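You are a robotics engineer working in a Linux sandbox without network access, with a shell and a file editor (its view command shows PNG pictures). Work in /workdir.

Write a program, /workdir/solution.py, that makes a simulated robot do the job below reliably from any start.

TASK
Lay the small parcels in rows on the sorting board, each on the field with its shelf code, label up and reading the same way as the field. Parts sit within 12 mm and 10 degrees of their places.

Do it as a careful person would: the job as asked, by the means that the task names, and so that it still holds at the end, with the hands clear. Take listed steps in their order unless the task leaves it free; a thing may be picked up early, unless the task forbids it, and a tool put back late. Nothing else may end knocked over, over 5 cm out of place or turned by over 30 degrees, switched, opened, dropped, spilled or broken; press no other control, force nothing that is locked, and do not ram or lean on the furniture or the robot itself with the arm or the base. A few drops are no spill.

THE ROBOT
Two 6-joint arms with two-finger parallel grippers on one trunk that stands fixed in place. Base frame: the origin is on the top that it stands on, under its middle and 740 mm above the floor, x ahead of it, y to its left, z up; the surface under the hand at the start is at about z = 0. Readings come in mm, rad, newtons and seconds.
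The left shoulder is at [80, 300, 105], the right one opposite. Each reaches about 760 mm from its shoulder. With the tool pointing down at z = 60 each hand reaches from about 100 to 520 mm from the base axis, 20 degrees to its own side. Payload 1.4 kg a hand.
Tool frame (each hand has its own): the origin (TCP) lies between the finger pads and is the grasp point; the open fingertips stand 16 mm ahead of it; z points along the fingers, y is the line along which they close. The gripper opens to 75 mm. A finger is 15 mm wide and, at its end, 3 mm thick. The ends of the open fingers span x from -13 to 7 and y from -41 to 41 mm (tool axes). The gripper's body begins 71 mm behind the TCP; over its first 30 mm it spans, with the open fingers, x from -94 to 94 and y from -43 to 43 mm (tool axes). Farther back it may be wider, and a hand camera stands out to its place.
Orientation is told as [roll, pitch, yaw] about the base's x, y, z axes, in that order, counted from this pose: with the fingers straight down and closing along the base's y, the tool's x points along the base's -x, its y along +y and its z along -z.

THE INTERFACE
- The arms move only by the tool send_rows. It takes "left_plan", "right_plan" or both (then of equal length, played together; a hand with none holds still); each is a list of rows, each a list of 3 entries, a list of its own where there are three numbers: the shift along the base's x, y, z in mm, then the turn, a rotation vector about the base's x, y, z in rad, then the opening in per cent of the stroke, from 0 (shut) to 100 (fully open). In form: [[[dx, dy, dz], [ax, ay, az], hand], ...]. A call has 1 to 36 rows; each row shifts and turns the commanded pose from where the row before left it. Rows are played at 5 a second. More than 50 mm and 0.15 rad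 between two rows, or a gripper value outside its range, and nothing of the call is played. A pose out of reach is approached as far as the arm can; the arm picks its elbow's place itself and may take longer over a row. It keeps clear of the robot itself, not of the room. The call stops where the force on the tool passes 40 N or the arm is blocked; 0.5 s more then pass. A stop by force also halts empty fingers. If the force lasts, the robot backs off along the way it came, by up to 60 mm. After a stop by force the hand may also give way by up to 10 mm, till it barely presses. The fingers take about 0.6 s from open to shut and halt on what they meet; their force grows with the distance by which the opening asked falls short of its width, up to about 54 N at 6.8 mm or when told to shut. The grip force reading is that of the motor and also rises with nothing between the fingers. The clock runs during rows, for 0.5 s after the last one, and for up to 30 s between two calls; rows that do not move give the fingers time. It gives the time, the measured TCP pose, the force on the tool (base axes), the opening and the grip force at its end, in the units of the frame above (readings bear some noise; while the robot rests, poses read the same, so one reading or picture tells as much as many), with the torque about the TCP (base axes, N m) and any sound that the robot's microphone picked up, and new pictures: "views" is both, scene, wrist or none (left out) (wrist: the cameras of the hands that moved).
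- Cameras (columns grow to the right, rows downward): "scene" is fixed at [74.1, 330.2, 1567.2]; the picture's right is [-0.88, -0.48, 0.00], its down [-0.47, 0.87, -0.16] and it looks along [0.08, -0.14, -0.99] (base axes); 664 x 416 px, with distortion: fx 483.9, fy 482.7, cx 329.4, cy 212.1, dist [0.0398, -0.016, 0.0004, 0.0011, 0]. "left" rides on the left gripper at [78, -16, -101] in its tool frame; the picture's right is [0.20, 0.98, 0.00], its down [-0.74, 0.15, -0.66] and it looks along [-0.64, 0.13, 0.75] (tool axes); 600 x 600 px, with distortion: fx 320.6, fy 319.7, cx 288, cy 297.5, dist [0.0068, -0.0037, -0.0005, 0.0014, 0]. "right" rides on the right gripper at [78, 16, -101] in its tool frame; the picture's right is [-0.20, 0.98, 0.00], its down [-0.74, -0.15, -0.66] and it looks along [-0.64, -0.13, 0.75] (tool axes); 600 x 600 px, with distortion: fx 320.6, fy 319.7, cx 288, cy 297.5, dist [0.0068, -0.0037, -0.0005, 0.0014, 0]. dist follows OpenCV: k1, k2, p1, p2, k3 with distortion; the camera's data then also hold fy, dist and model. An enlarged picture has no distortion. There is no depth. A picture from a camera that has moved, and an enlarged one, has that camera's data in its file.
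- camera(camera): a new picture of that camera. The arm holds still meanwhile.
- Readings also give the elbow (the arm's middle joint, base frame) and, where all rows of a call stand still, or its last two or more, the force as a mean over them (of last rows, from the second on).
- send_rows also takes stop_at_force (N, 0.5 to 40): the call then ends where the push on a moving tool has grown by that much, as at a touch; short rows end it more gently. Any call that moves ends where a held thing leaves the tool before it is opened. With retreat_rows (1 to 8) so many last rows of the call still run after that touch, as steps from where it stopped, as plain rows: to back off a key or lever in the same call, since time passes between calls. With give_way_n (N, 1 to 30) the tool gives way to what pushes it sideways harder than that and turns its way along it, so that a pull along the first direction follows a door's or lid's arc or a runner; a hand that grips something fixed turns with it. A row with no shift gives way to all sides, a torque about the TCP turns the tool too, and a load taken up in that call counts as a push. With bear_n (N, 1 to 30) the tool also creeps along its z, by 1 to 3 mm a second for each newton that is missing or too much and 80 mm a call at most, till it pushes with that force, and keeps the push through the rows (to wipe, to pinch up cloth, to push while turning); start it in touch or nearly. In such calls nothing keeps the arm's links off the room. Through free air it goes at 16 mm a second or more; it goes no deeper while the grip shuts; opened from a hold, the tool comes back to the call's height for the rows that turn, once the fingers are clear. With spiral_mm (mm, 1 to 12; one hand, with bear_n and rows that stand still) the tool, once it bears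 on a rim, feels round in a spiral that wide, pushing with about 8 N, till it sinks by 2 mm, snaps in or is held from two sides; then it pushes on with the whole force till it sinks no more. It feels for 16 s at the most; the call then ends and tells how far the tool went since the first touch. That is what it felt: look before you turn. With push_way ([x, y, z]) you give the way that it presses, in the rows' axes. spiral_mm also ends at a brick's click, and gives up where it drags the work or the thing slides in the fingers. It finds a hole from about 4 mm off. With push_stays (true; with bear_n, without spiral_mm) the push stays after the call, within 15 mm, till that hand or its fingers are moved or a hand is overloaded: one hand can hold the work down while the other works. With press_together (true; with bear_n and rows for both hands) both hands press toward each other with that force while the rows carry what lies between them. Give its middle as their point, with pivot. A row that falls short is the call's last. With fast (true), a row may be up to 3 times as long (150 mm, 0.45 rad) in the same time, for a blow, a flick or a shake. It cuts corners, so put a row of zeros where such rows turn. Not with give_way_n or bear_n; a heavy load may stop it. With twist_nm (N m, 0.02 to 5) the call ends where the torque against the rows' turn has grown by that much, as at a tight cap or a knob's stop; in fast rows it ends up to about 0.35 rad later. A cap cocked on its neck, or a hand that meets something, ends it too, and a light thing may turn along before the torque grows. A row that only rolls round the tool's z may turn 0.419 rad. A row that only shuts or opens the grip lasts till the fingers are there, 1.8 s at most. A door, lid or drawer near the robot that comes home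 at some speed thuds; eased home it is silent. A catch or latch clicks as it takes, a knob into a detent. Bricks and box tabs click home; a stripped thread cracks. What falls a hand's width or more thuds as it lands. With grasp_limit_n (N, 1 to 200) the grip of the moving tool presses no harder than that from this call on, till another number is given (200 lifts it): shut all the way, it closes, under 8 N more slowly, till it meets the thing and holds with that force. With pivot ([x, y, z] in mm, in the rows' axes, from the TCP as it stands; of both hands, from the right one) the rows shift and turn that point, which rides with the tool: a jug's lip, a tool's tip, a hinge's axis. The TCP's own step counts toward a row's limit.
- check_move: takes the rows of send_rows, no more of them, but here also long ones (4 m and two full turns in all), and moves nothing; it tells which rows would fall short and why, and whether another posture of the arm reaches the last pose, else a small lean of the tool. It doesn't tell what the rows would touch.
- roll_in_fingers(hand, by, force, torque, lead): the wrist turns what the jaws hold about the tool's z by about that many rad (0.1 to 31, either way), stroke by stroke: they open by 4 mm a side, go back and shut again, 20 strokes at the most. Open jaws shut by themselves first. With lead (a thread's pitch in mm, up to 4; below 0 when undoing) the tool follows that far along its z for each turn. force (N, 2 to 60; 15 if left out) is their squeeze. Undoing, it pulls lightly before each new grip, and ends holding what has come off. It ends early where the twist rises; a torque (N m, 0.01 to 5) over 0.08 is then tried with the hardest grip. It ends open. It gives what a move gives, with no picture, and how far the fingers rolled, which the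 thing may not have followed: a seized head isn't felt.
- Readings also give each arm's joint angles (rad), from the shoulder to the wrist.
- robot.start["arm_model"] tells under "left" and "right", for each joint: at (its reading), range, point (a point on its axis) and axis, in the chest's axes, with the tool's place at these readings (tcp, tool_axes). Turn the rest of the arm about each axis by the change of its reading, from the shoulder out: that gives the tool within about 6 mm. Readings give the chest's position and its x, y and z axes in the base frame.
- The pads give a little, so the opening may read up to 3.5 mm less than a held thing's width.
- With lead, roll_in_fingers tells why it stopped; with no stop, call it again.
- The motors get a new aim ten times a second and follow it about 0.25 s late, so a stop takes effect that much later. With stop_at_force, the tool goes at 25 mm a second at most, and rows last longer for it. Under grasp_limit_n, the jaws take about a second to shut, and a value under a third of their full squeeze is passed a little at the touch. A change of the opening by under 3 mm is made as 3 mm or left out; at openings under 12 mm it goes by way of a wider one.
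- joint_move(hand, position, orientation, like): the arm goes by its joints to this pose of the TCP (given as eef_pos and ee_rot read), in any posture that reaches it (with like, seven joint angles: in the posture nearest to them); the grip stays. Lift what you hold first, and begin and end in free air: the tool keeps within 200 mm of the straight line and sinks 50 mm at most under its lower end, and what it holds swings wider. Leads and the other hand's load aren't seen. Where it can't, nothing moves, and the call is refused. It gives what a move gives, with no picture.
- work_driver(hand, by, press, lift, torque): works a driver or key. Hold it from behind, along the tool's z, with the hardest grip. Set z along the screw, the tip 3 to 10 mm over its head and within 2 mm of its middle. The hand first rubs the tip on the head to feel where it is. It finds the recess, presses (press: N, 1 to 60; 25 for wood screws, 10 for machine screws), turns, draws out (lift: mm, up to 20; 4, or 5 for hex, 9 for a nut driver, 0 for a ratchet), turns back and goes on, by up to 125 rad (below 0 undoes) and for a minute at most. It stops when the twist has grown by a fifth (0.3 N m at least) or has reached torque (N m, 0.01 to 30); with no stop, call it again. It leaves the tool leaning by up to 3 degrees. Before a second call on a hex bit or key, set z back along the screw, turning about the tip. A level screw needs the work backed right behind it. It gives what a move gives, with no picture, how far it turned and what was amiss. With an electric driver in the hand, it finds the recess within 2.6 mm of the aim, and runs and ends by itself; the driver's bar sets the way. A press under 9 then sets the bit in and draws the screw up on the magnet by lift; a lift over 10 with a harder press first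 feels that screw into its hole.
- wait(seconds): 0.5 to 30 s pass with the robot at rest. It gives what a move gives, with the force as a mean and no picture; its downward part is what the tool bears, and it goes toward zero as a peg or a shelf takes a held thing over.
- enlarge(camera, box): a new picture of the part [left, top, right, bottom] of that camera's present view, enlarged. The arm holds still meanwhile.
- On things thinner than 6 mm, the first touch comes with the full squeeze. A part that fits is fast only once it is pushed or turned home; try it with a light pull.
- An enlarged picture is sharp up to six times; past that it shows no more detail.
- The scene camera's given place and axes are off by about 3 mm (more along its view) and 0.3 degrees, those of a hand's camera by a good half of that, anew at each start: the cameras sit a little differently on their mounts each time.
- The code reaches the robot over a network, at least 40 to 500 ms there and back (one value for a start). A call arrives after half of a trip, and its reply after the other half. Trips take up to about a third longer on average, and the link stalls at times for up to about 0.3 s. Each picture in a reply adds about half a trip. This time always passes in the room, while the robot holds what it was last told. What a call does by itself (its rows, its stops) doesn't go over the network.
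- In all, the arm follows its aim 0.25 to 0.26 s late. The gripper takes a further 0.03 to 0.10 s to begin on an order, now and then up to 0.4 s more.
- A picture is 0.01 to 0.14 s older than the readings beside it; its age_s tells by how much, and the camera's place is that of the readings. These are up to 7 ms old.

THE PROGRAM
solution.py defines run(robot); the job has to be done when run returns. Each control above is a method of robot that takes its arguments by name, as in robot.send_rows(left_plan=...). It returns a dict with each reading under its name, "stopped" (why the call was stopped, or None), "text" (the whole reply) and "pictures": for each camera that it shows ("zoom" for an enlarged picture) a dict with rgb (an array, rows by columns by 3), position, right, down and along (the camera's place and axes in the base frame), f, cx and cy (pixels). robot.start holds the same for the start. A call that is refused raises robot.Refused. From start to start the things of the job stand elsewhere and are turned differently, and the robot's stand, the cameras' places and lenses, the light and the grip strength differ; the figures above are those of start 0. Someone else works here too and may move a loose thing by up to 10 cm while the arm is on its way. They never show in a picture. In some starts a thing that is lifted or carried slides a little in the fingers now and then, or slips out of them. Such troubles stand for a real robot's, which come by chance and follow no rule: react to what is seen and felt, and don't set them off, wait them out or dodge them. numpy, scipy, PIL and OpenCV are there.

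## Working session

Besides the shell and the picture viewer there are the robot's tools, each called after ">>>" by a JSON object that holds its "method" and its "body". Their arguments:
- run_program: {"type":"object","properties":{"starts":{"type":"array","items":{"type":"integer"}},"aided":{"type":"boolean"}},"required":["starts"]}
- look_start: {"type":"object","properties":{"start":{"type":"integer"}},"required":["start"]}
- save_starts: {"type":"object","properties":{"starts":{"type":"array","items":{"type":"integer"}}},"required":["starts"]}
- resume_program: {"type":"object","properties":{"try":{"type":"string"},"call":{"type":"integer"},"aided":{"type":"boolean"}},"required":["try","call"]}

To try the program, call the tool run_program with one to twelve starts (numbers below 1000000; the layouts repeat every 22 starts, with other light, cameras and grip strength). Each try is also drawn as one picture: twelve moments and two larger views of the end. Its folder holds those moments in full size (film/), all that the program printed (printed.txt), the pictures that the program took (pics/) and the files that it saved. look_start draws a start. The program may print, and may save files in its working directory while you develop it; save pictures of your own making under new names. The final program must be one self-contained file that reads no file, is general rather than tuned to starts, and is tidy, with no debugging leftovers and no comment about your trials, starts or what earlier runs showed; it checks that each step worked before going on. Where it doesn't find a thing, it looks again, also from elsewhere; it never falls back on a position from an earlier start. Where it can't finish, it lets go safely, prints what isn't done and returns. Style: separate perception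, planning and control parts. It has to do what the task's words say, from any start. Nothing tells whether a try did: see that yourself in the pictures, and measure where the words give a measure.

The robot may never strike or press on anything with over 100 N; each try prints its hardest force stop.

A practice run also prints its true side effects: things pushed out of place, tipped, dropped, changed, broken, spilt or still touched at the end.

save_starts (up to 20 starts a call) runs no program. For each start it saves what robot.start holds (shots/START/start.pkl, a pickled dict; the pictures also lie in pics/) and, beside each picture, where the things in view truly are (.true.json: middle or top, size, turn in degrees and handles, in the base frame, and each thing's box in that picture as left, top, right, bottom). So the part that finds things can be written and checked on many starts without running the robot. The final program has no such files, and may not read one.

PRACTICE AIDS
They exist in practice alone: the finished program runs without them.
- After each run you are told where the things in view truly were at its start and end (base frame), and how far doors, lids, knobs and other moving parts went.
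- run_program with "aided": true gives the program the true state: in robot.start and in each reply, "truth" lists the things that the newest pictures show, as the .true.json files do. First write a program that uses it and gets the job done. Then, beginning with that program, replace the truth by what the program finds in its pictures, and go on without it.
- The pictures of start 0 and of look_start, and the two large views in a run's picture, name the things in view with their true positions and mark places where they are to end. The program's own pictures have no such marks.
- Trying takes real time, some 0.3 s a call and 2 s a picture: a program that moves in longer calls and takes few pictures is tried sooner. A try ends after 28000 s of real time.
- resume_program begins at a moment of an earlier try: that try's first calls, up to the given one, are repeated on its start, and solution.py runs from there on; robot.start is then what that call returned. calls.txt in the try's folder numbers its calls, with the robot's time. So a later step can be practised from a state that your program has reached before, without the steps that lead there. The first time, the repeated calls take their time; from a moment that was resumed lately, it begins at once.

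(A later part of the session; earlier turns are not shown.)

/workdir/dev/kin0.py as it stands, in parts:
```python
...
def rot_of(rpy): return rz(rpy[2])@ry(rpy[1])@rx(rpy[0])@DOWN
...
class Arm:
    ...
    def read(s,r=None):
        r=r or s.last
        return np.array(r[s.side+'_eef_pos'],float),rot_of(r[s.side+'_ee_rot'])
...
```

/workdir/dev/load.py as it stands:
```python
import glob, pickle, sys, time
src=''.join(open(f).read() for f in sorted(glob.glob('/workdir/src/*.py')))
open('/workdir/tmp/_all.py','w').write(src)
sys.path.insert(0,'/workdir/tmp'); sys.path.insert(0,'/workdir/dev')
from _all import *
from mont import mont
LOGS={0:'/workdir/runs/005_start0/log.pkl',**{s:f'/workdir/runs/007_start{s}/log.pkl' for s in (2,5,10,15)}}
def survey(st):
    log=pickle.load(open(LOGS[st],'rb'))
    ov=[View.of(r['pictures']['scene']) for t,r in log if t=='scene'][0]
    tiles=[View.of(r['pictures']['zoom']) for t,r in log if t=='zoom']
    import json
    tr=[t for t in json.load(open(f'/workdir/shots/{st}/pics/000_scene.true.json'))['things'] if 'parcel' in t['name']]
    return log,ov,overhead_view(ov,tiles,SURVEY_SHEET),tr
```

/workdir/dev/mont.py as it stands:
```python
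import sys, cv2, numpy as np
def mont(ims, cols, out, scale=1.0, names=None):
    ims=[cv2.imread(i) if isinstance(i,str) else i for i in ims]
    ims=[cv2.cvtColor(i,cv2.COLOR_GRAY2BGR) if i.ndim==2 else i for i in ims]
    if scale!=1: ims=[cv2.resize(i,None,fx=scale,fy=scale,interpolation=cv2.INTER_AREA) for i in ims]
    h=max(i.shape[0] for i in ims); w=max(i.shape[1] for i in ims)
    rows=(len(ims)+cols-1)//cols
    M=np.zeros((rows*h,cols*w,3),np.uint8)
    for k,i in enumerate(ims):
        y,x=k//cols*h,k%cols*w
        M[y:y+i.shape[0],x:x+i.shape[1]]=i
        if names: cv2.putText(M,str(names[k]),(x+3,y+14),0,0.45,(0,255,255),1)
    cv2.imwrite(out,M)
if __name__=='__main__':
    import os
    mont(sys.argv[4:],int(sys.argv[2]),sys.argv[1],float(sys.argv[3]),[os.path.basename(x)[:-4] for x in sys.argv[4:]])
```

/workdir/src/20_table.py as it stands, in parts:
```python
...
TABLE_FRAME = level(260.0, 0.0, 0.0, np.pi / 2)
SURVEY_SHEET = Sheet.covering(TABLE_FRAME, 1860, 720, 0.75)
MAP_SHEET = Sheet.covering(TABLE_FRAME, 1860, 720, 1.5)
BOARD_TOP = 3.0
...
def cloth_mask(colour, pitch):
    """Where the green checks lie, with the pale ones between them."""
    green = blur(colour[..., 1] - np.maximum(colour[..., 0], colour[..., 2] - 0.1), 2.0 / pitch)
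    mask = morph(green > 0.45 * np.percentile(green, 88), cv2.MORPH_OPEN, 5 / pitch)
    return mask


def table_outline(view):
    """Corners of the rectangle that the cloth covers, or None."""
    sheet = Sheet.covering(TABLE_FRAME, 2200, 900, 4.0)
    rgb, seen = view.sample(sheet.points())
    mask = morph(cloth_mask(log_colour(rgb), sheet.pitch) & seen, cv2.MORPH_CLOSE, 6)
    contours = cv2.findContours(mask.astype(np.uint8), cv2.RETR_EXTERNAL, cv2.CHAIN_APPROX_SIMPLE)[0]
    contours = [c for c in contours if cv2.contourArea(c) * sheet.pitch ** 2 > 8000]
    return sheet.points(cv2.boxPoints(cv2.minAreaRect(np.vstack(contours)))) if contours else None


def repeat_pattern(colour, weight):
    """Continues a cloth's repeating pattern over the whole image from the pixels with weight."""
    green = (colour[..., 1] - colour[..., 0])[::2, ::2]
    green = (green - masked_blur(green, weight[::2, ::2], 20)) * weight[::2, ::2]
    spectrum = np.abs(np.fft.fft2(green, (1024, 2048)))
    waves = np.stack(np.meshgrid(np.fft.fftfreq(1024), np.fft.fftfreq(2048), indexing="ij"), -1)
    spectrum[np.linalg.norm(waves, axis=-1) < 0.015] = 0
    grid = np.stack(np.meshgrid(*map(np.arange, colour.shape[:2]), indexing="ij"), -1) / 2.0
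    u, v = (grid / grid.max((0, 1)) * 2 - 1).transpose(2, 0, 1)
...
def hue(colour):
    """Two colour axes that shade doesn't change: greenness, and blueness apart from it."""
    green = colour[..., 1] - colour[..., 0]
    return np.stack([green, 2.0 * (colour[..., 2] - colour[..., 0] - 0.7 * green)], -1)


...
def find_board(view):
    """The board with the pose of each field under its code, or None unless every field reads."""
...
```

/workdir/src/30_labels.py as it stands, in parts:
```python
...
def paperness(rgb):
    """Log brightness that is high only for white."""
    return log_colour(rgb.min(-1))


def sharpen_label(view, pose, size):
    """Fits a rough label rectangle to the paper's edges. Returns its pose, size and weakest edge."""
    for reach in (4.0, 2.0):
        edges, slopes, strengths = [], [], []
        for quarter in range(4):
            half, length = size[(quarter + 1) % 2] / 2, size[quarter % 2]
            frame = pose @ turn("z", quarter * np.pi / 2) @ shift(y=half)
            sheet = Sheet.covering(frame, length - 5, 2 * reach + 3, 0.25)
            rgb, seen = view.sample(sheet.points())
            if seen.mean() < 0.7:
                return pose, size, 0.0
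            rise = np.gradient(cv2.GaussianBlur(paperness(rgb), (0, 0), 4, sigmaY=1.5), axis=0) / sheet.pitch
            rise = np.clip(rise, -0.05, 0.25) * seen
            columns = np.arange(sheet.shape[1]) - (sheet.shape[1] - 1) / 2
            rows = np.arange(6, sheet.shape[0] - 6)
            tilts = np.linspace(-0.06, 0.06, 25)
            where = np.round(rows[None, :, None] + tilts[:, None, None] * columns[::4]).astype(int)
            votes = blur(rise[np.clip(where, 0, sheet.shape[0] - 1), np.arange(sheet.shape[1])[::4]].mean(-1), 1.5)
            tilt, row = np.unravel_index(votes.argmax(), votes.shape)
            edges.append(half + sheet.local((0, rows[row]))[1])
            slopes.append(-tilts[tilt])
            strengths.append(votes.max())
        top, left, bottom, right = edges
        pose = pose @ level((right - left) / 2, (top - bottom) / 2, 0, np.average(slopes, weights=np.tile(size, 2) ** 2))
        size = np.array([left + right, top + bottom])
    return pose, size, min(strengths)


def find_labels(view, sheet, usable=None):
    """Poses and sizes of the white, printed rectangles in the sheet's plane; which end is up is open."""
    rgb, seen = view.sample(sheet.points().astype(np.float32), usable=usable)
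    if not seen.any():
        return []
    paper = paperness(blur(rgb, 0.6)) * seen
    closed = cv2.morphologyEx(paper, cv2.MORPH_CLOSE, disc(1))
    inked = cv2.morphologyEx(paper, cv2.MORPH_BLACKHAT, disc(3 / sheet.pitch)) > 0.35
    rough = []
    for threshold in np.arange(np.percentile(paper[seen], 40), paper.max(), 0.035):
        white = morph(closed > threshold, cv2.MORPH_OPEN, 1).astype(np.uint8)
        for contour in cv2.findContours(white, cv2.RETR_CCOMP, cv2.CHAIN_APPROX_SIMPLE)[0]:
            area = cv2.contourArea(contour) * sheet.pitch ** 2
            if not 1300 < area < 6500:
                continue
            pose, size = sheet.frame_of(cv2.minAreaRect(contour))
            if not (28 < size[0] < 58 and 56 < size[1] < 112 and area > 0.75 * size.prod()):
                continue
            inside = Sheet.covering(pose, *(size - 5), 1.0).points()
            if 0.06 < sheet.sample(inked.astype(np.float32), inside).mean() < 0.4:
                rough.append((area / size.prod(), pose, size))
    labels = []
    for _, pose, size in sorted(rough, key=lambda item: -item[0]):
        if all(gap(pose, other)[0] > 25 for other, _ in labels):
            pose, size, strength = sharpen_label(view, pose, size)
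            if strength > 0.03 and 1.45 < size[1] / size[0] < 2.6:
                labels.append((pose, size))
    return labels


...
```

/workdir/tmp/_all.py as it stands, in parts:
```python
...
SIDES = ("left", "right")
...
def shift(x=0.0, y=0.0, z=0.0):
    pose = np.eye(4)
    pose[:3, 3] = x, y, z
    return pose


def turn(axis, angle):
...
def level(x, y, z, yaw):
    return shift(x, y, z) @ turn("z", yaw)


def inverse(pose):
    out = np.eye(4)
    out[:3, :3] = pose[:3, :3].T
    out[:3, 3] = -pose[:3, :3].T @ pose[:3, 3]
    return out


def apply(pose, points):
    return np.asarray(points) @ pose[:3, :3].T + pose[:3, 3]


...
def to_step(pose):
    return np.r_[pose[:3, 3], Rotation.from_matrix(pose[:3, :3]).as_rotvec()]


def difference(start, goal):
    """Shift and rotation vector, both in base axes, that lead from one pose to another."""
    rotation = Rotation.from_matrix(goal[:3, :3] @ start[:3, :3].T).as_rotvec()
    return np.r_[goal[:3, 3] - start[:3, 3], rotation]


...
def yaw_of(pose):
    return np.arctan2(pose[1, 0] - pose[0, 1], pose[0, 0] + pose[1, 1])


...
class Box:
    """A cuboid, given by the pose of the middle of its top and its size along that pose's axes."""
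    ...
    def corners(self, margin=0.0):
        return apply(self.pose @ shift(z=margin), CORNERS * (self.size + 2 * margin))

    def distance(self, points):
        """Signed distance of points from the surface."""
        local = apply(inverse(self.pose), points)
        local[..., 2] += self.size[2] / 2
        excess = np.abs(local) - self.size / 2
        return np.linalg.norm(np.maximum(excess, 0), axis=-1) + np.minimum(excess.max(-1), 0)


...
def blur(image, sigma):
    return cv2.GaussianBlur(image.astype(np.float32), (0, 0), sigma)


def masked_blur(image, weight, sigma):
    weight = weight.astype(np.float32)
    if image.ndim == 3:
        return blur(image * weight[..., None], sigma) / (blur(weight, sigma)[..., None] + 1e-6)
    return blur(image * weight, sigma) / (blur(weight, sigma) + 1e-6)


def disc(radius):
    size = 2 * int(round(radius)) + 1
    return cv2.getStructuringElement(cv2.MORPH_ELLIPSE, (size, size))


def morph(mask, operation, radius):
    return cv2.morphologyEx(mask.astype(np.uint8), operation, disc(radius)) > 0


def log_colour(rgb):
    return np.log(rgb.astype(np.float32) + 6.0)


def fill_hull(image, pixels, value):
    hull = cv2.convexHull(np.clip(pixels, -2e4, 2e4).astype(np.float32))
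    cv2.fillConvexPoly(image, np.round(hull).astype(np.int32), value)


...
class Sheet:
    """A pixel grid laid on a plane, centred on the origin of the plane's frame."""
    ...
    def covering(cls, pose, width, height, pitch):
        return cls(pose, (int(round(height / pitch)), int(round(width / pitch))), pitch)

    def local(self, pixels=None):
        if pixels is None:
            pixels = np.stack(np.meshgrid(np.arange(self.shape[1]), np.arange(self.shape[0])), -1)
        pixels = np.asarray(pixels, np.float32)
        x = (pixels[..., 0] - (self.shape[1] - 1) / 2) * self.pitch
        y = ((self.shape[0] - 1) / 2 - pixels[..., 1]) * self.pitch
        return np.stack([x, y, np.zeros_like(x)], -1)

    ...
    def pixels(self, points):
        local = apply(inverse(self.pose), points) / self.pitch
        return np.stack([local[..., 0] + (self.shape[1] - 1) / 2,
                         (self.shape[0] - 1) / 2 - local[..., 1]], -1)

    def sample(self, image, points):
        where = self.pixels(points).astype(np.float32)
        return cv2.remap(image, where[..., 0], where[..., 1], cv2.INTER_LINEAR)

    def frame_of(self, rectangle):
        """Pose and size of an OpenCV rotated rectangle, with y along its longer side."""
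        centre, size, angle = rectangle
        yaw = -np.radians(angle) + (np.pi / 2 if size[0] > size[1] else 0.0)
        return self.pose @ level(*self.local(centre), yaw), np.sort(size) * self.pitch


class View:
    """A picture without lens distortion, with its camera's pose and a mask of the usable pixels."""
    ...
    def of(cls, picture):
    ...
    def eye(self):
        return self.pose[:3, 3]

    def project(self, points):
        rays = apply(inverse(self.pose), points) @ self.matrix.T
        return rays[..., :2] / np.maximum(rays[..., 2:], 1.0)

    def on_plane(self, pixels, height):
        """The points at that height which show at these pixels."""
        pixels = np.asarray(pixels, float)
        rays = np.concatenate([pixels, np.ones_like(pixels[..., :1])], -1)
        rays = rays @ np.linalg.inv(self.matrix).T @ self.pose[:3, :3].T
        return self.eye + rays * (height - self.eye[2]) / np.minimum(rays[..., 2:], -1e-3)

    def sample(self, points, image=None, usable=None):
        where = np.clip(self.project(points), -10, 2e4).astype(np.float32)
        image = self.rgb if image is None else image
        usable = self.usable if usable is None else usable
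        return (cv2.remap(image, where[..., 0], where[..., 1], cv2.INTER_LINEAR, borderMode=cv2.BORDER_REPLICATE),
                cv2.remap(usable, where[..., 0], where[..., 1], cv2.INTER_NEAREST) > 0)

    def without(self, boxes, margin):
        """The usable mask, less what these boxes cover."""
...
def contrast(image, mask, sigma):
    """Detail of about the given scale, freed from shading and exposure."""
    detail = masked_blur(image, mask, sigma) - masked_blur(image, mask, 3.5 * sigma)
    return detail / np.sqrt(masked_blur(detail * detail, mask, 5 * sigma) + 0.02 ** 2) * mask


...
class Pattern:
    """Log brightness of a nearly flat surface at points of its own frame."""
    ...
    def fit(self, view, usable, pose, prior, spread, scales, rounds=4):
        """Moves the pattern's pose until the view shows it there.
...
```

```bash
cd /workdir/src; python3 - <<'EOF'
s=open('30_labels.py').read()
s=s.replace('''    for reach in (4.0, 2.0):
        edges''','''    inside = log_colour(view.sample(Sheet.covering(pose, *(size - 4), 1.0).points())[0]).reshape(-1, 3)
    paper = np.median(inside[inside.sum(1) >= np.median(inside.sum(1))], 0)
    for reach in (4.0, 2.0):
        edges''')
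s=s.replace('''            rise = np.gradient(cv2.GaussianBlur(paperness(rgb), (0, 0), 4, sigmaY=1.5), axis=0) / sheet.pitch
            rise = np.clip(rise, -0.05, 0.25) * seen
''','''            off = cv2.GaussianBlur(log_colour(rgb), (0, 0), 3, sigmaY=1.0) - paper
            white = np.exp(-(np.abs(off).max(-1) + np.ptp(off, axis=-1)) ** 2 / 0.3 ** 2)
            rise = np.gradient(white, axis=0) / sheet.pitch * seen
''')
s=s.replace("strength > 0.03","strength > 0.1")
open('30_labels.py','w').write(s)
s=open('20_table.py').read()
a=s.index('def table_outline'); b=s.index('def repeat_pattern')
s=s[:a]+'''def cloth_points(view):
    """Points spread over where the cloth seems to lie within the arms' reach."""
    sheet = Sheet.covering(shift(x=-10) @ TABLE_FRAME, 1800, 540, 5.0)
    rgb, seen = view.sample(sheet.points())
    mask = morph(cloth_mask(log_colour(rgb), sheet.pitch) & seen, cv2.MORPH_CLOSE, 5)
    mask = morph(mask, cv2.MORPH_OPEN, 4)
    if mask.any():
        mask = mask.astype(np.uint8)
        fill_hull(mask, np.argwhere(mask)[:, ::-1], 1)
    return sheet.points()[morph(mask, cv2.MORPH_DILATE, 5)]


'''+s[b:]
s=s.replace('''    mask = morph(green > 0.45 * np.percentile(green, 88), cv2.MORPH_OPEN, 5 / pitch)
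    return mask''','''    return morph(green > 0.45 * np.percentile(green, 88), cv2.MORPH_OPEN, 5 / pitch)''').replace('"""Where the green checks lie, with the pale ones between them."""','"""Where the cloth\'s green checks lie."""')
s+='''class Ground:
    """How the bare table and the empty board look from above; the hand cameras are located on it."""

    def __init__(self, view, board, hidden):
        self.board, sheet = board, MAP_SHEET
        points = sheet.points().astype(np.float32)
        on_board = board.plate.distance(points) < 0.5
        points[on_board, 2] = BOARD_TOP
        rgb, seen = view.sample(points, blur(view.rgb, 0.8), view.without(hidden + [board.rail], 6))
        colour = log_colour(rgb)
        cloth = morph(cloth_mask(colour, sheet.pitch), cv2.MORPH_CLOSE, 14) & seen & ~on_board
        model = repeat_pattern(colour, cloth)
        green, checks = (contrast(hue(c)[..., 0], seen & ~on_board, 4) for c in (colour, model))
        alike = (blur(green * checks, 10) > 0.5) & cloth
        self.table = self._extent(morph(alike, cv2.MORPH_OPEN, 8) | on_board, hue(colour)[..., 0] - hue(model)[..., 0])
        bare = seen & ~on_board & (np.linalg.norm(hue(colour) - hue(model), axis=-1) < 0.2) & alike
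        model += masked_blur(colour - model, bare, 40)
        self.colour = np.where(on_board[..., None], colour, model)
        self.height = points[..., 2].copy()
        self.known = (self.table.distance(sheet.points()) < 0.01) & (seen | ~on_board)
        self.known &= board.rail.distance(sheet.points() + (0, 0, 1)) > 3

    @staticmethod
    def _extent(mask, excess_green):
        mask = morph(mask, cv2.MORPH_DILATE, 8) & (np.abs(blur(excess_green, 1)) < 0.15) | mask
        pose, size = MAP_SHEET.frame_of(cv2.minAreaRect(np.argwhere(morph(mask, cv2.MORPH_OPEN, 6))[:, ::-1]))
        return Box(pose, np.r_[size, 40.0])

    def pattern(self, centre, radius=230):
        """The part of the map around a point."""
        column, row = np.round(MAP_SHEET.pixels(centre)).astype(int)
        reach = int(radius / MAP_SHEET.pitch)
        rows, columns = (np.arange(max(c - reach, 0), min(c + reach, n)) for c, n in zip((row, column), MAP_SHEET.shape))
        window = np.ix_(rows, columns)
        points = MAP_SHEET.local(np.stack(np.meshgrid(columns, rows), -1))
        points[..., 2] = self.height[window]
        return Pattern(points, self.colour[window][..., :2].mean(-1), self.known[window], MAP_SHEET.pitch)


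'''
open('20_table.py','w').write(s)
EOF
cd /workdir; cat > dev/t_loc.py <<'EOF'
import sys; sys.path.insert(0,'/workdir/dev')
from load import *
from kin0 import rot_of,q_of
CODES=[f'{a}-{b}' for a in (8,11) for b in range(1,7)]
ims=[]
for st in (0,2,5,10,15):
    log,ov,top,tr=survey(st); b=find_board(top)
    sh=Sheet(shift(z=42)@SURVEY_SHEET.pose,SURVEY_SHEET.shape,.75)
    L=find_labels(top,sh); out={}
    for p,s in L:
        k=np.argmin([np.linalg.norm(np.array(t['centre'][:2])-p[:2,3]) for t in tr]); t=tr[k]
        out[k]=(s*(top.eye[2]-t['size'][2])/(top.eye[2]-42)/t['size'][:2]).round(2).tolist()
    print([out[k] for k in sorted(out)])
    boxes=[Box(p,np.r_[s/.82,42]) for p,s in L]
    t0=time.time(); g=Ground(top,b,boxes); print(st,'ground',round(time.time()-t0,2),g.table.corners()[1::2,:2].round(0).tolist())
    for tag,r in log:
        if tag not in SIDES: continue
        v=View.of(r['pictures'][tag])
        tool=shift(*r[tag+'_eef_pos']); tool[:3,:3]=rot_of(r[tag+'_ee_rot'])
        dark=morph(blur(v.rgb.max(-1),1)<62,cv2.MORPH_DILATE,4); dark[:220]=0; dark[440:]=1
        us=v.without(boxes+[b.rail],4)&~dark
        c=v.on_plane([300,180],0)
        t0=time.time(); pat=g.pattern(c)
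        # recentre pattern frame at the tool so that rotations are about it
        off=apply(inverse(TABLE_FRAME),tool[:3,3]*[1,1,0]); pat.points=pat.points-off.astype(np.float32); P=TABLE_FRAME@shift(*off)
        pose,ag,area,info=pat.fit(v,us,P,P,np.array([20,20,10,.1,.1,.1]),(5,3,1.5),8)
        true=P@inverse(pose)@tool
        d=difference(tool,true); dt=to_step(inverse(tool)@true)
        print(tag[0],np.round(r[tag+'_eef_pos']),'yaw',round(r[tag+'_ee_rot'][2],1),'ag %.2f area %d'%(ag,area/100),'d',d[:3].round(1),np.degrees(d[3:]).round(1),'tool',dt[:3].round(1),np.degrees(dt[3:]).round(1),'t %.2f'%(time.time()-t0))
EOF
python3 dev/t_loc.py
```

```text
[[0.8, 0.83], [0.79, 0.82], [0.77, 0.79], [0.77, 0.83], [0.8, 0.87], [0.77, 0.81], [0.77, 0.81], [0.79, 0.78], [0.79, 0.81], [0.79, 0.81]]
0 ground 1.11 [[511.0, 729.0], [509.0, -478.0], [-99.0, 730.0], [-101.0, -477.0]]
l [300. 500. 120.] yaw 0.8 ag 0.86 area 587 d [ 7.1 -5.8 -1.1] [-2.7 -1.1  1.6] tool [-0.7 -9.2  1.1] [ 2.6  1.1 -1.6] t 0.21
l [301. 501. 119.] yaw -0.8 ag 0.76 area 580 d [ 5.2 -6.  -3.5] [-2.9 -0.3  1.8] tool [-7.9 -0.5  3.4] [ 1.8 -2.3 -1.8] t 0.21
l [301. 499. 119.] yaw 2.2 ag 0.80 area 821 d [ 8.3 -6.8  1. ] [-2.7 -1.3  1.3] tool [10.3 -2.9 -1.1] [-0.5  2.9 -1.3] t 0.26
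l [397. 502. 121.] yaw 0.0 ag 0.82 area 419 d [ 3.4 -3.5 -2.3] [-2.9 -0.7  1.8] tool [-3.3 -3.5  2.3] [ 2.9 -0.7 -1.8] t 0.26
l [203. 599. 118.] yaw 1.2 ag 0.87 area 645 d [11.2 -6.9 -1.6] [-2.4 -2.1  1.4] tool [  2.2 -13.    1.6] [ 2.9  1.5 -1.3] t 0.25
l [198. 452. 122.] yaw 1.2 ag 0.79 area 813 d [ 8.6 -6.5 -0.1] [-2.6 -1.6  1.7] tool [  3.  -10.3   0.1] [ 2.4  1.9 -1.7] t 0.25
l [391. 299. 120.] yaw 0.0 ag 0.82 area 570 d [ 2.8 -3.9 -1.4] [-2.4  1.   1.8] tool [-2.7 -4.   1.5] [ 2.4  1.1 -1.8] t 0.27
l [390. 151. 120.] yaw -0.0 ag 0.89 area 741 d [ 3.4 -0.6 -1.7] [-1.8  2.1  1.5] tool [-3.4 -0.5  1.7] [ 1.8  2.1 -1.5] t 0.21
l [390.  49. 101.] yaw 0.0 ag 0.88 area 695 d [ 4.4  1.4 -3.5] [-0.9  2.1  1.8] tool [-4.4  1.4  3.5] [ 0.9  2.1 -1.8] t 0.22
l [390.  49.  96.] yaw -1.5 ag 0.82 area 735 d [ 4.3  5.1 -6.4] [-1.   2.6  1.8] tool [4.7 4.7 6.5] [ 2.7 -0.8 -1.8] t 0.24
l [250. 149. 123.] yaw -0.0 ag 0.89 area 948 d [ 2.  -0.5 -1.7] [-1.1  2.4  1.5] tool [-2.  -0.4  1.7] [ 1.2  2.4 -1.5] t 0.28
l [250. 149. 119.] yaw 1.0 ag 0.87 area 865 d [ 3.6 -1.9 -0.7] [-1.1  2.6  1.6] tool [-0.4 -4.   0.7] [-1.6  2.4 -1.5] t 0.21
l [249. 153. 120.] yaw -1.5 ag 0.93 area 1010 d [ 3.2  2.4 -3.1] [-0.5  2.9  1.9] tool [2.1 3.4 3.1] [ 2.9 -0.3 -1.9] t 0.21
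l [252.  -0. 123.] yaw -1.5 ag 0.85 area 792 d [ 4.7  4.8 -6.2] [0.2 2.9 1.6] tool [4.5 5.  6.1] [ 2.9  0.4 -1.6] t 0.25
l [249.  -2. 116.] yaw -0.0 ag 0.86 area 896 d [ 4.3  2.2 -3.5] [0.2 2.7 1.5] tool [-4.3  2.2  3.5] [-0.2  2.7 -1.5] t 0.26
l [250.   0.  72.] yaw 0.0 ag 0.88 area 712 d [ 3.4  3.  -3.8] [0.2 2.4 1.6] tool [-3.4  3.   3.8] [-0.2  2.4 -1.6] t 0.25
l [329. 100. 125.] yaw 0.0 ag 0.92 area 959 d [ 4.  -0.1 -2.5] [-0.8  2.3  1.9] tool [-4.  -0.2  2.5] [ 0.8  2.3 -1.9] t 0.21
r [ 329. -111.  142.] yaw 1.5 ag 0.19 area 1339 d [-5.5  8.5 19.6] [-2.9 -1.8 -0.1] tool [-19.    5.7  -9.6] [ 1.4  2.9 -1.1] t 0.62
r [230. -99. 138.] yaw 1.1 ag 0.63 area 1355 d [  6.9  55.  -14.4] [-3.3  4.1 -1.4] tool [-31.2  18.   44.6] [-0.8  4.8  2.5] t 0.53
r [ 328. -109.  139.] yaw 1.6 ag 0.18 area 1330 d [-7.9 10.9 14.2] [-2.5 -1.6  0.2] tool [-17.6   7.8  -3.8] [ 1.1  2.5 -1.2] t 0.59
r [ 301. -199.  121.] yaw 0.0 ag 0.84 area 718 d [ 5.1 -5.5 -1.3] [-2.   3.6 -1.6] tool [-5.  -5.5  1.2] [2.  3.6 1.6] t 0.25
r [ 300. -202.  119.] yaw 1.5 ag 0.77 area 793 d [  5.6 -10.1  -1.2] [-2.9  4.2 -1.9] tool [ 9.6 -6.5  1.2] [-3.9  3.3  1.9] t 0.25
r [ 301. -349.  119.] yaw -1.5 ag 0.90 area 563 d [6.7 6.  0.4] [ 1.4  3.9 -1.6] tool [ 5.4  7.3 -0.5] [3.8 1.7 1.6] t 0.21
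r [ 398. -351.  121.] yaw -0.0 ag 0.90 area 389 d [4.5 3.1 1.3] [ 0.2  3.8 -2. ] tool [-4.4  3.2 -1.3] [-0.2  3.8  2. ] t 0.20
[[0.8, 0.83], [0.79, 0.82], [0.77, 0.79], [0.78, 0.83], [0.8, 0.8], [0.77, 0.81], [0.77, 0.81], [0.79, 0.78], [0.82, 0.81], [0.79, 0.81]]
2 ground 1.27 [[508.0, 431.0], [508.0, -770.0], [-99.0, 431.0], [-99.0, -770.0]]
l [217.  92. 117.] yaw -0.1 ag 0.79 area 710 d [-5.   1.1 -1.6] [-0.8 -0.2  1.9] tool [5.1 0.5 1.5] [ 0.8 -0.3 -1.9] t 0.21
l [372. 176. 114.] yaw -0.2 ag 0.87 area 509 d [-3.4  1.9 -2. ] [-1.4 -1.6  1.6] tool [3.7 1.2 2. ] [ 1.1 -1.8 -1.6] t 0.19
l [261. 306. 115.] yaw 0.0 ag 0.89 area 480 d [-2.9  0.7  0.8] [-1.5 -1.5  1.5] tool [ 2.8  0.9 -0.7] [ 1.6 -1.4 -1.5] t 0.17
l [237. 121. 110.] yaw 0.0 ag 0.73 area 568 d [-4.7  1.6 -1.2] [-0.9 -0.6  1.7] tool [4.7 1.6 1.2] [ 0.9 -0.6 -1.7] t 0.23
l [382. 120. 110.] yaw -0.0 ag 0.85 area 512 d [-4.1  1.2 -0.7] [-1.3 -0.9  1.3] tool [4.1 1.2 0.7] [ 1.3 -0.9 -1.3] t 0.18
r [ 426. -454.  116.] yaw 0.2 ag 0.73 area 620 d [-6.1 -1.6 -2.1] [ 0.6 -2.6  3.7] tool [ 6.4 -0.1  2.1] [ 0.  -2.7 -3.7] t 0.22
r [ 253. -675.  116.] yaw 0.2 ag 0.89 area 496 d [-6.5 -3.8 -1.9] [-0.2 -1.9  3.7] tool [ 7.3 -2.   1.9] [ 0.7 -1.8 -3.7] t 0.21
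r [ 240. -122.  107.] yaw 0.0 ag 0.86 area 900 d [-5.8  6.  -1.1] [ 1.1 -1.   3.9] tool [5.8 6.  1.2] [-1.1 -0.9 -3.9] t 0.26
r [ 378. -117.  113.] yaw -0.0 ag 0.85 area 779 d [-6.2  5.  -1.6] [ 1.  -1.5  3.8] tool [6.2 5.  1.6] [-1.  -1.5 -3.8] t 0.21
[[0.8, 0.83], [0.79, 0.82], [0.78, 0.79], [0.78, 0.83], [0.81, 0.8], [0.78, 0.81], [0.76, 0.81], [0.79, 0.78], [0.8, 0.81], [0.79, 0.81]]
5 ground 1.18 [[-99.0, -374.0], [-99.0, 833.0], [505.0, -374.0], [505.0, 833.0]]
l [249. 486. 118.] yaw 2.2 ag 0.81 area 793 d [-8.5 -3.7 -3.3] [-1.3  0.6 -2.1] tool [-1.7  9.1  3.3] [-1.2  0.7  2.1] t 0.21
l [240. 121. 108.] yaw 0.0 ag 0.89 area 822 d [-0.6  6.6 -3.3] [ 1.7 -0.4 -1.9] tool [0.5 6.6 3.3] [-1.7 -0.4  1.9] t 0.24
l [378. 118. 109.] yaw -0.0 ag 0.84 area 712 d [-1.5  4.7 -3.3] [ 1.6 -0.5 -2.1] tool [1.5 4.7 3.3] [-1.6 -0.5  2.1] t 0.22
r [ 415. -172.  116.] yaw 0.5 ag 0.74 area 480 d [-3.4  5.9 -2.7] [-0.7 -1.8 -4.6] tool [0.4 6.8 2.7] [ 1.4 -1.3  4.6] t 0.21
r [ 382. -285.  113.] yaw -0.9 ag 0.85 area 330 d [ 1.6 -0.5 -2.2] [-0.9 -1.3 -4.5] tool [-1.4  1.   2.2] [-0.5 -1.5  4.5] t 0.22
r [ 240. -122.  112.] yaw -0.0 ag 0.90 area 659 d [-1.3  4.4 -4.8] [-0.4 -1.8 -4.7] tool [1.4 4.4 4.8] [ 0.4 -1.8  4.7] t 0.22
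r [ 378. -119.  109.] yaw 0.0 ag 0.83 area 535 d [-1.6  4.6 -4.2] [-0.4 -2.  -4.4] tool [1.6 4.6 4.2] [ 0.5 -2.   4.4] t 0.18
[[0.8, 0.83], [0.79, 0.88], [0.79, 0.79], [0.78, 0.83], [0.8, 0.8], [0.77, 0.88], [0.76, 0.82], [0.79, 0.8], [0.8, 0.81], [0.8, 0.88]]
10 ground 1.12 [[495.0, 431.0], [495.0, -776.0], [-99.0, 431.0], [-99.0, -776.0]]
l [158. 102. 118.] yaw -1.6 ag 0.80 area 818 d [-9.6 -2.9 -3.8] [ 0.8 -0.1 -0.8] tool [-2.8 -9.6  3.8] [-0.1  0.8  0.8] t 0.22
l [423. 198. 116.] yaw -0.2 ag 0.85 area 350 d [-8.3  0.3 -1.9] [ 0.2  0.4 -0.8] tool [ 8.2 -1.   1.9] [-0.1  0.5  0.8] t 0.21
l [356. 304. 112.] yaw 1.0 ag 0.85 area 394 d [-12.4   1.4  -3.2] [ 0.4 -0.6 -0.9] tool [ 5.6 11.1  3.3] [ 0.3 -0.7  0.9] t 0.24
l [241. 119. 112.] yaw 0.0 ag 0.83 area 587 d [-10.4   0.9  -4.4] [ 0.5 -0.5 -0.8] tool [10.4  1.2  4.3] [-0.5 -0.5  0.8] t 0.22
l [377. 120. 110.] yaw -0.0 ag 0.90 area 493 d [-10.2  -0.5  -3.5] [ 0.3 -0.4 -0.8] tool [10.3 -0.6  3.4] [-0.3 -0.4  0.8] t 0.23
r [ 376. -438.  117.] yaw 0.1 ag 0.74 area 635 d [-9.5  2.9 -0.1] [2.2 0.4 0.4] tool [9.3 3.4 0.1] [-2.2  0.3 -0.4] t 0.30
r [ 144. -493.  116.] yaw -0.1 ag 0.89 area 745 d [-6.8  8.1 -2. ] [ 2.6 -1.   0. ] tool [7.6 7.4 2. ] [-2.7 -0.8 -0. ] t 0.24
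r [ 239. -124.  107.] yaw 0.0 ag 0.87 area 867 d [-9.6 -3.9 -1.8] [-1.1  1.4 -0.1] tool [ 9.6 -3.8  1.8] [1.1 1.4 0.1] t 0.37
r [ 380. -117.  109.] yaw -0.0 ag 0.89 area 726 d [-9.  -2.3 -1.2] [-0.4  1.7 -0. ] tool [ 9.  -2.3  1.1] [0.4 1.7 0. ] t 0.30
[[0.79, 0.83], [0.79, 0.82], [0.76, 0.79], [0.78, 0.83], [0.8, 0.8], [0.78, 0.81], [0.77, 0.81], [0.79, 0.78], [0.8, 0.81], [0.79, 0.89]]
15 ground 1.16 [[-99.0, -577.0], [-99.0, 631.0], [510.0, -577.0], [510.0, 631.0]]
l [256. 266. 116.] yaw -1.6 ag 0.71 area 880 d [ 3.5  4.6 -0.8] [2.5 1.3 0.9] tool [4.6 3.5 0.8] [ 1.3  2.5 -0.9] t 0.30
l [374. 392. 116.] yaw -0.2 ag 0.91 area 487 d [ 0.5 -4.6 -1.3] [0.9 2.1 0. ] tool [-1.6 -4.4  1.3] [-0.4  2.3 -0. ] t 0.18
l [205. 532. 114.] yaw 1.0 ag 0.92 area 462 d [ 4.8 -9.7 -3.5] [-1.5  2.2  0.3] tool [ 5.4 -9.4  3.6] [-1.   2.5 -0.3] t 0.31
l [240. 119. 111.] yaw 0.0 ag 0.80 area 862 d [ 4.6  4.3 -2.6] [3.2 0.7 0.5] tool [-4.6  4.3  2.6] [-3.2  0.6 -0.5] t 0.22
l [380. 120. 110.] yaw 0.0 ag 0.87 area 643 d [ 2.   1.1 -3.8] [2.5 0.9 0.4] tool [-2.   1.1  3.8] [-2.5  0.9 -0.4] t 0.21
r [ 377. -228.  117.] yaw 0.1 ag 0.80 area 692 d [-2.4 -0.2 -0.1] [ 2.4 -1.2 -2.4] tool [2.4 0.1 0.1] [-2.2 -1.5  2.4] t 0.21
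r [ 308. -449.  113.] yaw 0.6 ag 0.90 area 400 d [-1.3 -1.5 -0.3] [ 1.9 -2.4 -2.6] tool [ 1.9 -0.6  0.3] [-0.3 -3.   2.6] t 0.23
r [ 197. -490.  115.] yaw -1.6 ag 0.88 area 420 d [ 0.6 -9.3  0.3] [ 0.4 -3.8 -2.3] tool [-9.3  0.5 -0.3] [-3.8  0.3  2.3] t 0.28
r [ 238. -120.  110.] yaw -0.0 ag 0.91 area 900 d [-3.2  3.2 -0.6] [ 2.2  0.2 -2.8] tool [3.3 3.1 0.7] [-2.2  0.2  2.8] t 0.22
r [ 379. -119.  111.] yaw -0.0 ag 0.76 area 678 d [-2.8  1.1 -1.5] [ 2.3 -0.8 -2.5] tool [2.8 1.1 1.4] [-2.3 -0.8  2.5] t 0.24
```

```bash
cd /workdir/src; python3 - <<'EOF'
s=open('30_labels.py').read()
a=s.index('def sharpen_label'); b=s.index('def find_labels')
s=s[:a]+'''def paper_edge(view, frame, length, paper):
    """Offset, slope and clearness of the paper's edge that runs roughly along the frame's x."""
    sheet = Sheet.covering(frame @ shift(y=-3), length, 18, 0.25)
    rgb, seen = view.sample(sheet.points())
    if seen.mean() < 0.8:
        return 0.0, 0.0, 0.0
    off = cv2.GaussianBlur(log_colour(rgb), (0, 0), 3, sigmaY=1.0) - paper
    white = np.exp(-(np.abs(off).max(-1) + np.ptp(off, axis=-1)) ** 2 / 0.4 ** 2)
    columns, rows = np.arange(0, sheet.shape[1], 3), np.arange(sheet.shape[0])
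    slopes = np.linspace(-0.06, 0.06, 25)
    where = np.round(rows[:, None] - slopes[:, None, None] * (columns - columns.mean())).astype(int)
    profiles = white[np.clip(where, 0, rows[-1]), columns].mean(-1)
    rises = blur(np.gradient(profiles, axis=1), 1.0) / sheet.pitch
    best = rises.max(1).argmax()
    outermost = np.argmax(profiles[best] > 0.78 * profiles[best].max())
    first = max(outermost - 6, 0)
    row = first + rises[best, first:outermost + 3].argmax()
    return sheet.local((0, row))[1] - 3, slopes[best], rises[best, row]


def sharpen_label(view, pose, size):
    """Fits a rough label rectangle to the paper's edges. Returns its pose, size and weakest edge."""
    inside = log_colour(view.sample(Sheet.covering(pose, *(size - 4), 1.0).points())[0]).reshape(-1, 3)
    paper = np.median(inside[inside.sum(1) >= np.median(inside.sum(1))], 0)
    for _ in range(2):
        halves, lengths = np.tile(size[::-1], 2) / 2, np.tile(size, 2) - 4
        offsets, slopes, strengths = np.transpose([
            paper_edge(view, pose @ turn("z", k * np.pi / 2) @ shift(y=halves[k]), lengths[k], paper) for k in range(4)])
        top, left, bottom, right = halves + offsets
        pose = pose @ level((right - left) / 2, (top - bottom) / 2, 0, np.average(slopes, weights=lengths ** 2))
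        size = np.maximum([left + right, top + bottom], 12.0)
    return pose, size, strengths.min()


'''+s[b:]
s=s.replace("strength > 0.1","strength > 0.04")
open('30_labels.py','w').write(s)
EOF
cat > 35_outlines.py <<'EOF'
# ======================================================================================
# Perception: outlines of parcels that show no label
# ======================================================================================

EDGE_RADIUS = 4.0


@dataclass(eq=False)
class Outline:
    """A view's evidence for things: +1 where something covers the ground, -1 where it is bare."""
    view: View
    evidence: np.ndarray

    @classmethod
    def of(cls, view, usable, ground, scale=0.5):
        matrix = np.diag([scale, scale, 1.0]) @ view.matrix
        matrix[:2, 2] += (scale - 1) / 2
        rgb = cv2.resize(view.rgb, None, fx=scale, fy=scale, interpolation=cv2.INTER_AREA)
        usable = cv2.resize(usable, rgb.shape[1::-1], interpolation=cv2.INTER_NEAREST)
        small = View(rgb, view.pose, matrix, usable)
        pixels = np.stack(np.meshgrid(np.arange(rgb.shape[1]), np.arange(rgb.shape[0])), -1)
        points = small.on_plane(pixels, BOARD_TOP / 2)
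        known = (MAP_SHEET.sample(ground.known.astype(np.float32), points) > 0.99) & (usable > 0)
        if known.sum() < 500:
            return cls(small, np.zeros(known.shape, np.float32))
        on_board = MAP_SHEET.sample(ground.height, points) > BOARD_TOP / 2
        expected, colour = MAP_SHEET.sample(ground.colour, points), log_colour(blur(rgb, 0.7))
        source = np.dstack([hue(expected), np.ones(known.shape)])
        bare, inputs, outputs = known, source[known][::7], hue(colour)[known][::7]
        mixing = np.vstack([np.eye(2), np.median(outputs - inputs[:, :2], 0)])
        for width in (0.2, 0.1, 0.07, 0.07):
            trust = 1 / (1 + (np.linalg.norm(outputs - inputs @ mixing, axis=1) / width) ** 4)
            weighted = inputs * trust[:, None]
            anchor = 0.002 * trust.sum() * np.diag([1.0, 1.0, 0.0])
            mixing = np.linalg.solve(weighted.T @ inputs + anchor, weighted.T @ outputs + anchor[:, :2])
        tint = (source @ mixing).astype(np.float32)
        green = np.maximum(tint[..., 0] - np.percentile(tint[..., 0][known], 3), 0)
        off_green = cls._beyond(hue(colour)[..., 0], tint[..., 0]) / (0.07 + 0.35 * green)
        off_hue = np.hypot(off_green, cls._beyond(hue(colour)[..., 1], tint[..., 1]) / (0.1 + 0.15 * green))
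        bare = known & (off_hue < 0.7)
        light = expected.mean(-1) + masked_blur(colour.mean(-1) - expected.mean(-1), bare, 25)
        off_light = cls._beyond(colour.mean(-1), light.astype(np.float32))
        strange = np.maximum(off_hue, np.where(off_light > 0, off_light / 0.22, -off_light / np.where(on_board, 0.3, 1.2)))
        sure = np.where(on_board, 0.6, np.clip(green / 0.25, 0.2, 1.0))
        evidence = np.clip(2 * (strange - 1), -1, 1)
        return cls(small, (np.where(evidence < 0, evidence * sure, evidence) * known).astype(np.float32))

    @staticmethod
    def _beyond(value, expected):
        return value - np.clip(value, cv2.erode(expected, disc(1)), cv2.dilate(expected, disc(1)))

    def less(self, boxes, margin=2.0):
        return Outline(self.view, self.evidence * self.view.without(boxes, margin))

    def contour(self, box):
        """The outline in the picture of a box with rounded edges, or None if it isn't ahead."""
        corners = box.corners(-EDGE_RADIUS)
        depth = apply(inverse(self.view.pose), corners)[:, 2]
        if depth.min() < 25:
            return None
        angles = np.arange(8) * np.pi / 4
        ring = np.stack([np.cos(angles), np.sin(angles)], 1) * EDGE_RADIUS * self.view.matrix[0, 0]
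        pixels = (self.view.project(corners)[:, None] + ring / depth[:, None, None]).reshape(-1, 2)
        return cv2.convexHull(pixels.astype(np.float32))[:, 0]

    def scorer(self):
        """A function that sums the evidence, in square mm, within a box's outline."""
        sums = np.cumsum(blur(self.evidence, 0.8), 1)
        steps = ((np.arange(24) + 0.5) / 24).astype(np.float32)[None, :, None]

        def score(box):
            contour = self.contour(box)
            if contour is None:
                return 0.0
            sides = np.roll(contour, -1, 0) - contour
            where = contour[:, None] + steps * sides[:, None]
            along = cv2.remap(sums, where[..., 0] - 0.5, where[..., 1], cv2.INTER_LINEAR, borderMode=cv2.BORDER_REPLICATE)
            pitch = apply(inverse(self.view.pose), box.pose[:3, 3])[2] / self.view.matrix[0, 0]
            return float(along.mean(1) @ sides[:, 1] * pitch ** 2)

        return score


def fit_box(outlines, guess):
    """The level box near the guess whose outline fits the evidence best, and its share of support."""
    scorers = [outline.scorer() for outline in outlines]
    usual, spread = np.array([45.0, 98.0, 50.0]), np.array([10.0, 16.0, 8.0])

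    def box_of(v):
        return Box(level(v[0], v[1], v[5], v[2] / 60), np.maximum(v[3:], 20.0))

    def cost(v):
        size = v[3:]
        return 12 * np.sum(((size - usual) / spread) ** 2) - sum(score(box_of(v)) for score in scorers)

    values = np.r_[guess.pose[:2, 3], 60 * yaw_of(guess.pose), guess.size]
    for step in (8.0, 3.0):
        simplex = values + np.vstack([np.zeros(6), step * np.eye(6)])
        values = minimize(cost, values, method="Nelder-Mead",
                          options=dict(initial_simplex=simplex, xatol=0.2, fatol=1.0, maxfev=500)).x
    box = box_of(values)
    if box.size[0] > box.size[1]:
        box = Box(box.pose @ turn("z", np.pi / 2), box.size[[1, 0, 2]])
    return box, np.mean([score(box) for score in scorers]) / box.size[:2].prod()


def find_boxes(outline, ground):
    """Boxes for the parcel-sized things that the evidence shows on the table."""
    boxes = []
    for _ in range(14):
        evidence = outline.less(boxes, 4.0).evidence
        pitch = outline.view.eye[2] / outline.view.matrix[0, 0]
        heat = blur(evidence, 16 / pitch)
        peak = np.unravel_index(heat.argmax(), heat.shape)[::-1]
        if heat.max() < 0.2:
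            break
        x, y, _ = outline.view.on_plane(peak, 35.0)
        rest = Outline(outline.view, evidence)
        score = rest.scorer()
        guesses = [Box(level(x, y, 50, yaw) @ shift(y=along), np.array([42.0, 98.0, 50.0]))
                   for yaw in np.arange(12) * np.pi / 12 for along in (-24, -12, 0, 12, 24)]
        box, support = fit_box([rest], max(guesses, key=score))
        if support > 0.3 and 26 < box.size[0] < 70 and 40 < box.size[1] < 135:
            boxes.append(box)
        else:
            blank = np.ones(evidence.shape, np.uint8)
            cv2.circle(blank, tuple(map(int, peak)), int(25 / pitch), 0, -1)
            outline = Outline(outline.view, outline.evidence * blank)
    return boxes


EOF
cd /workdir; cat > dev/t_box.py <<'EOF'
import sys; sys.path.insert(0,'/workdir/dev')
from load import *
from kin0 import rot_of,q_of
ims=[];wr=[]
for st in (0,2,5,10,15):
    log,ov,top,tr=survey(st); b=find_board(top)
    sh=Sheet(shift(z=42)@SURVEY_SHEET.pose,SURVEY_SHEET.shape,.75)
    L=find_labels(top,sh); out={}
    for p,s in L:
        k=np.argmin([np.linalg.norm(np.array(t['centre'][:2])-p[:2,3]) for t in tr]); t=tr[k]
        out[k]=(s*(top.eye[2]-t['size'][2])/(top.eye[2]-42)/t['size'][:2]).round(2).tolist()
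    print([out[k] for k in sorted(out)])
    boxes=[Box(p,np.r_[s/.81,42]) for p,s in L]
    g=Ground(top,b,boxes)
    robot=[Box(level(60,y,330,0),np.array([110,200,330.])) for y in (300,-300)]+[Box(level(0,0,700,0),np.array([120,120,700.]))]
    t0=time.time(); o=Outline.of(top,top.without(robot,0),g); t1=time.time()
    B=find_boxes(o.less(boxes,4),g); print(st,round(t1-t0,2),round(time.time()-t1,2))
    im=cv2.cvtColor((o.evidence*127+128).astype(np.uint8),cv2.COLOR_GRAY2BGR)
    for x in B:
        cv2.polylines(im,[o.contour(x).astype(np.int32)],True,(0,0,255)); print('   ',x.pose[:3,3].round(1),round(np.degrees(yaw_of(x.pose))),x.size.round(1))
    print('   true',[(t['centre'],t['size']) for t in tr if t['tilt']])
    ims.append(im)
    for tag,r in log:
        if tag not in SIDES or st==0: continue
        v=View.of(r['pictures'][tag])
        tool=shift(*r[tag+'_eef_pos'])
        near=[x for x in B if np.linalg.norm(x.pose[:2,3]-tool[:2,3])<90]
        if not near: continue
        dark=morph(blur(v.rgb.max(-1),1)<62,cv2.MORPH_DILATE,4); dark[:220]=0; dark[440:]=1
        us=v.without(boxes+B+[b.rail],4)&~dark
        pat=g.pattern(v.on_plane([300,180],0))
        off=apply(inverse(TABLE_FRAME),tool[:3,3]*[1,1,0]); pat.points=pat.points-off.astype(np.float32); P=TABLE_FRAME@shift(*off)
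        pose,ag,area,info=pat.fit(v,us,P,P,np.array([20,20,10,.1,.1,.1]),(5,3,1.5),8)
        v.pose=P@inverse(pose)@v.pose
        ow=Outline.of(v,v.without([b.rail],3)&~dark,g)
        x,sup=fit_box([o.less(boxes,3),ow.less(boxes,3)],near[0])
        print('   2view',round(ag,2),x.pose[:3,3].round(1),round(np.degrees(yaw_of(x.pose))),x.size.round(1),round(sup,2))
        im=cv2.cvtColor((ow.evidence*127+128).astype(np.uint8),cv2.COLOR_GRAY2BGR); im2=ow.view.rgb[...,::-1].copy()
        for i in (im,im2): cv2.polylines(i,[ow.contour(x).astype(np.int32)],True,(0,0,255))
        wr+=[im[:230],im2[:230]]
mont(ims[1:],2,'tmp/a.png',0.6); mont(wr,4,'tmp/b.png')
EOF
python3 dev/t_box.py
```

```text
[[0.81, 0.83], [0.79, 0.82], [0.77, 0.79], [0.78, 0.83], [0.8, 0.8], [0.79, 0.81], [0.78, 0.82], [0.79, 0.78], [0.8, 0.81], [0.8, 0.81]]
0 0.19 0.34
    [  7.9 438.8  34.2] 112 [68.4 87.5 34.2]
    [265.2 383.8  46.2] 101 [ 49.2 109.5  46.2]
    [-45.1 512.5  42.9] 36 [64.  92.1 42.9]
    [ 356.2 -153.6   47.3] 77 [ 37.  101.   47.3]
    [-1.00e-01  5.58e+02  4.93e+01] 108 [ 58.  105.4  49.3]
   true [([352.0, -149.0, 27.0], [54.0, 100.0, 36.0]), ([261.0, 386.0, 27.0], [54.0, 106.0, 45.0])]
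[[0.81, 0.83], [0.79, 0.82], [0.78, 0.79], [0.79, 0.83], [0.8, 0.8], [0.78, 0.81], [0.77, 0.82], [0.79, 0.78], [0.83, 0.81], [0.79, 0.81]]
2 0.18 0.12
    [216.5  95.9  50. ] 110 [ 48.2 108.2  50. ]
    [ 428.4 -456.6   44.2] 57 [ 36.1 101.2  44.2]
   true [([429.0, -457.0, 27.0], [54.0, 100.0, 36.0]), ([216.0, 93.0, 27.0], [54.0, 106.0, 45.0])]
   2view 0.92 [216.8  95.6  48.1] 112 [ 49.  108.3  48.1] 1.02
   2view 0.91 [217.3  95.3  47.4] 112 [ 49.9 110.7  47.4] 1.0
   2view 0.87 [ 430.  -455.8   46.8] 57 [ 36.4 101.8  46.8] 0.69
[[0.8, 0.83], [0.79, 0.82], [0.78, 0.79], [0.78, 0.83], [0.81, 0.8], [0.79, 0.82], [0.77, 0.82], [0.79, 0.79], [0.8, 0.81], [0.79, 0.81]]
5 0.19 0.31
    [244.9 489.7  37.4] 76 [ 49.9 110.8  37.4]
    [426.4 -59.9  45.6] 107 [ 39.4 102.6  45.6]
   true [([428.0, -61.0, 27.0], [54.0, 100.0, 36.0]), ([250.0, 485.0, 27.0], [54.0, 106.0, 45.0])]
   2view 0.92 [239.9 497.8  -8.2] 76 [ 56.6 121.4  20. ] 0.9
   2view 0.89 [427.9 -62.2  22.6] 107 [ 48.1 102.2  22.6] 0.6
[[0.81, 0.83], [0.79, 0.83], [0.8, 0.8], [0.79, 0.83], [0.81, 0.81], [0.78, 0.82], [0.77, 0.82], [0.79, 0.79], [0.81, 0.81], [0.8, 0.88]]
10 0.2 0.12
    [140.  104.5  46.6] 86 [ 47.7 111.6  46.6]
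    [ 362. -441.   49.] 106 [37.3 99.4 49. ]
   true [([376.0, -438.0, 27.0], [54.0, 100.0, 36.0]), ([156.0, 103.0, 27.0], [54.0, 106.0, 45.0])]
   2view 0.91 [144.1 102.   46.2] 86 [ 50.2 111.3  46.2] 1.06
   2view 0.86 [ 364.1 -442.8   28. ] 106 [ 41.8 100.2  28. ] 0.78
[[0.8, 0.83], [0.79, 0.82], [0.78, 0.79], [0.78, 0.83], [0.8, 0.81], [0.78, 0.81], [0.78, 0.82], [0.8, 0.79], [0.8, 0.81], [0.8, 0.81]]
15 0.22 0.69
    [182.1 278.1  48.3] 89 [ 47.5 103.3  48.3]
    [ 379.2 -232.8   49.1] 91 [ 39.4 100.2  49.1]
    [-15.7 562.5  53.4] 115 [ 46.2 101.5  53.4]
   true [([379.0, -228.0, 27.0], [54.0, 100.0, 36.0]), ([178.0, 281.0, 27.0], [54.0, 106.0, 45.0])]
   2view 0.87 [139.7 248.1 -49.1] 75 [116.9 193.2  20. ] 0.41
   2view 0.9 [ 381.2 -233.2   44.3] 90 [ 40.3 102.7  44.3] 1.01
```

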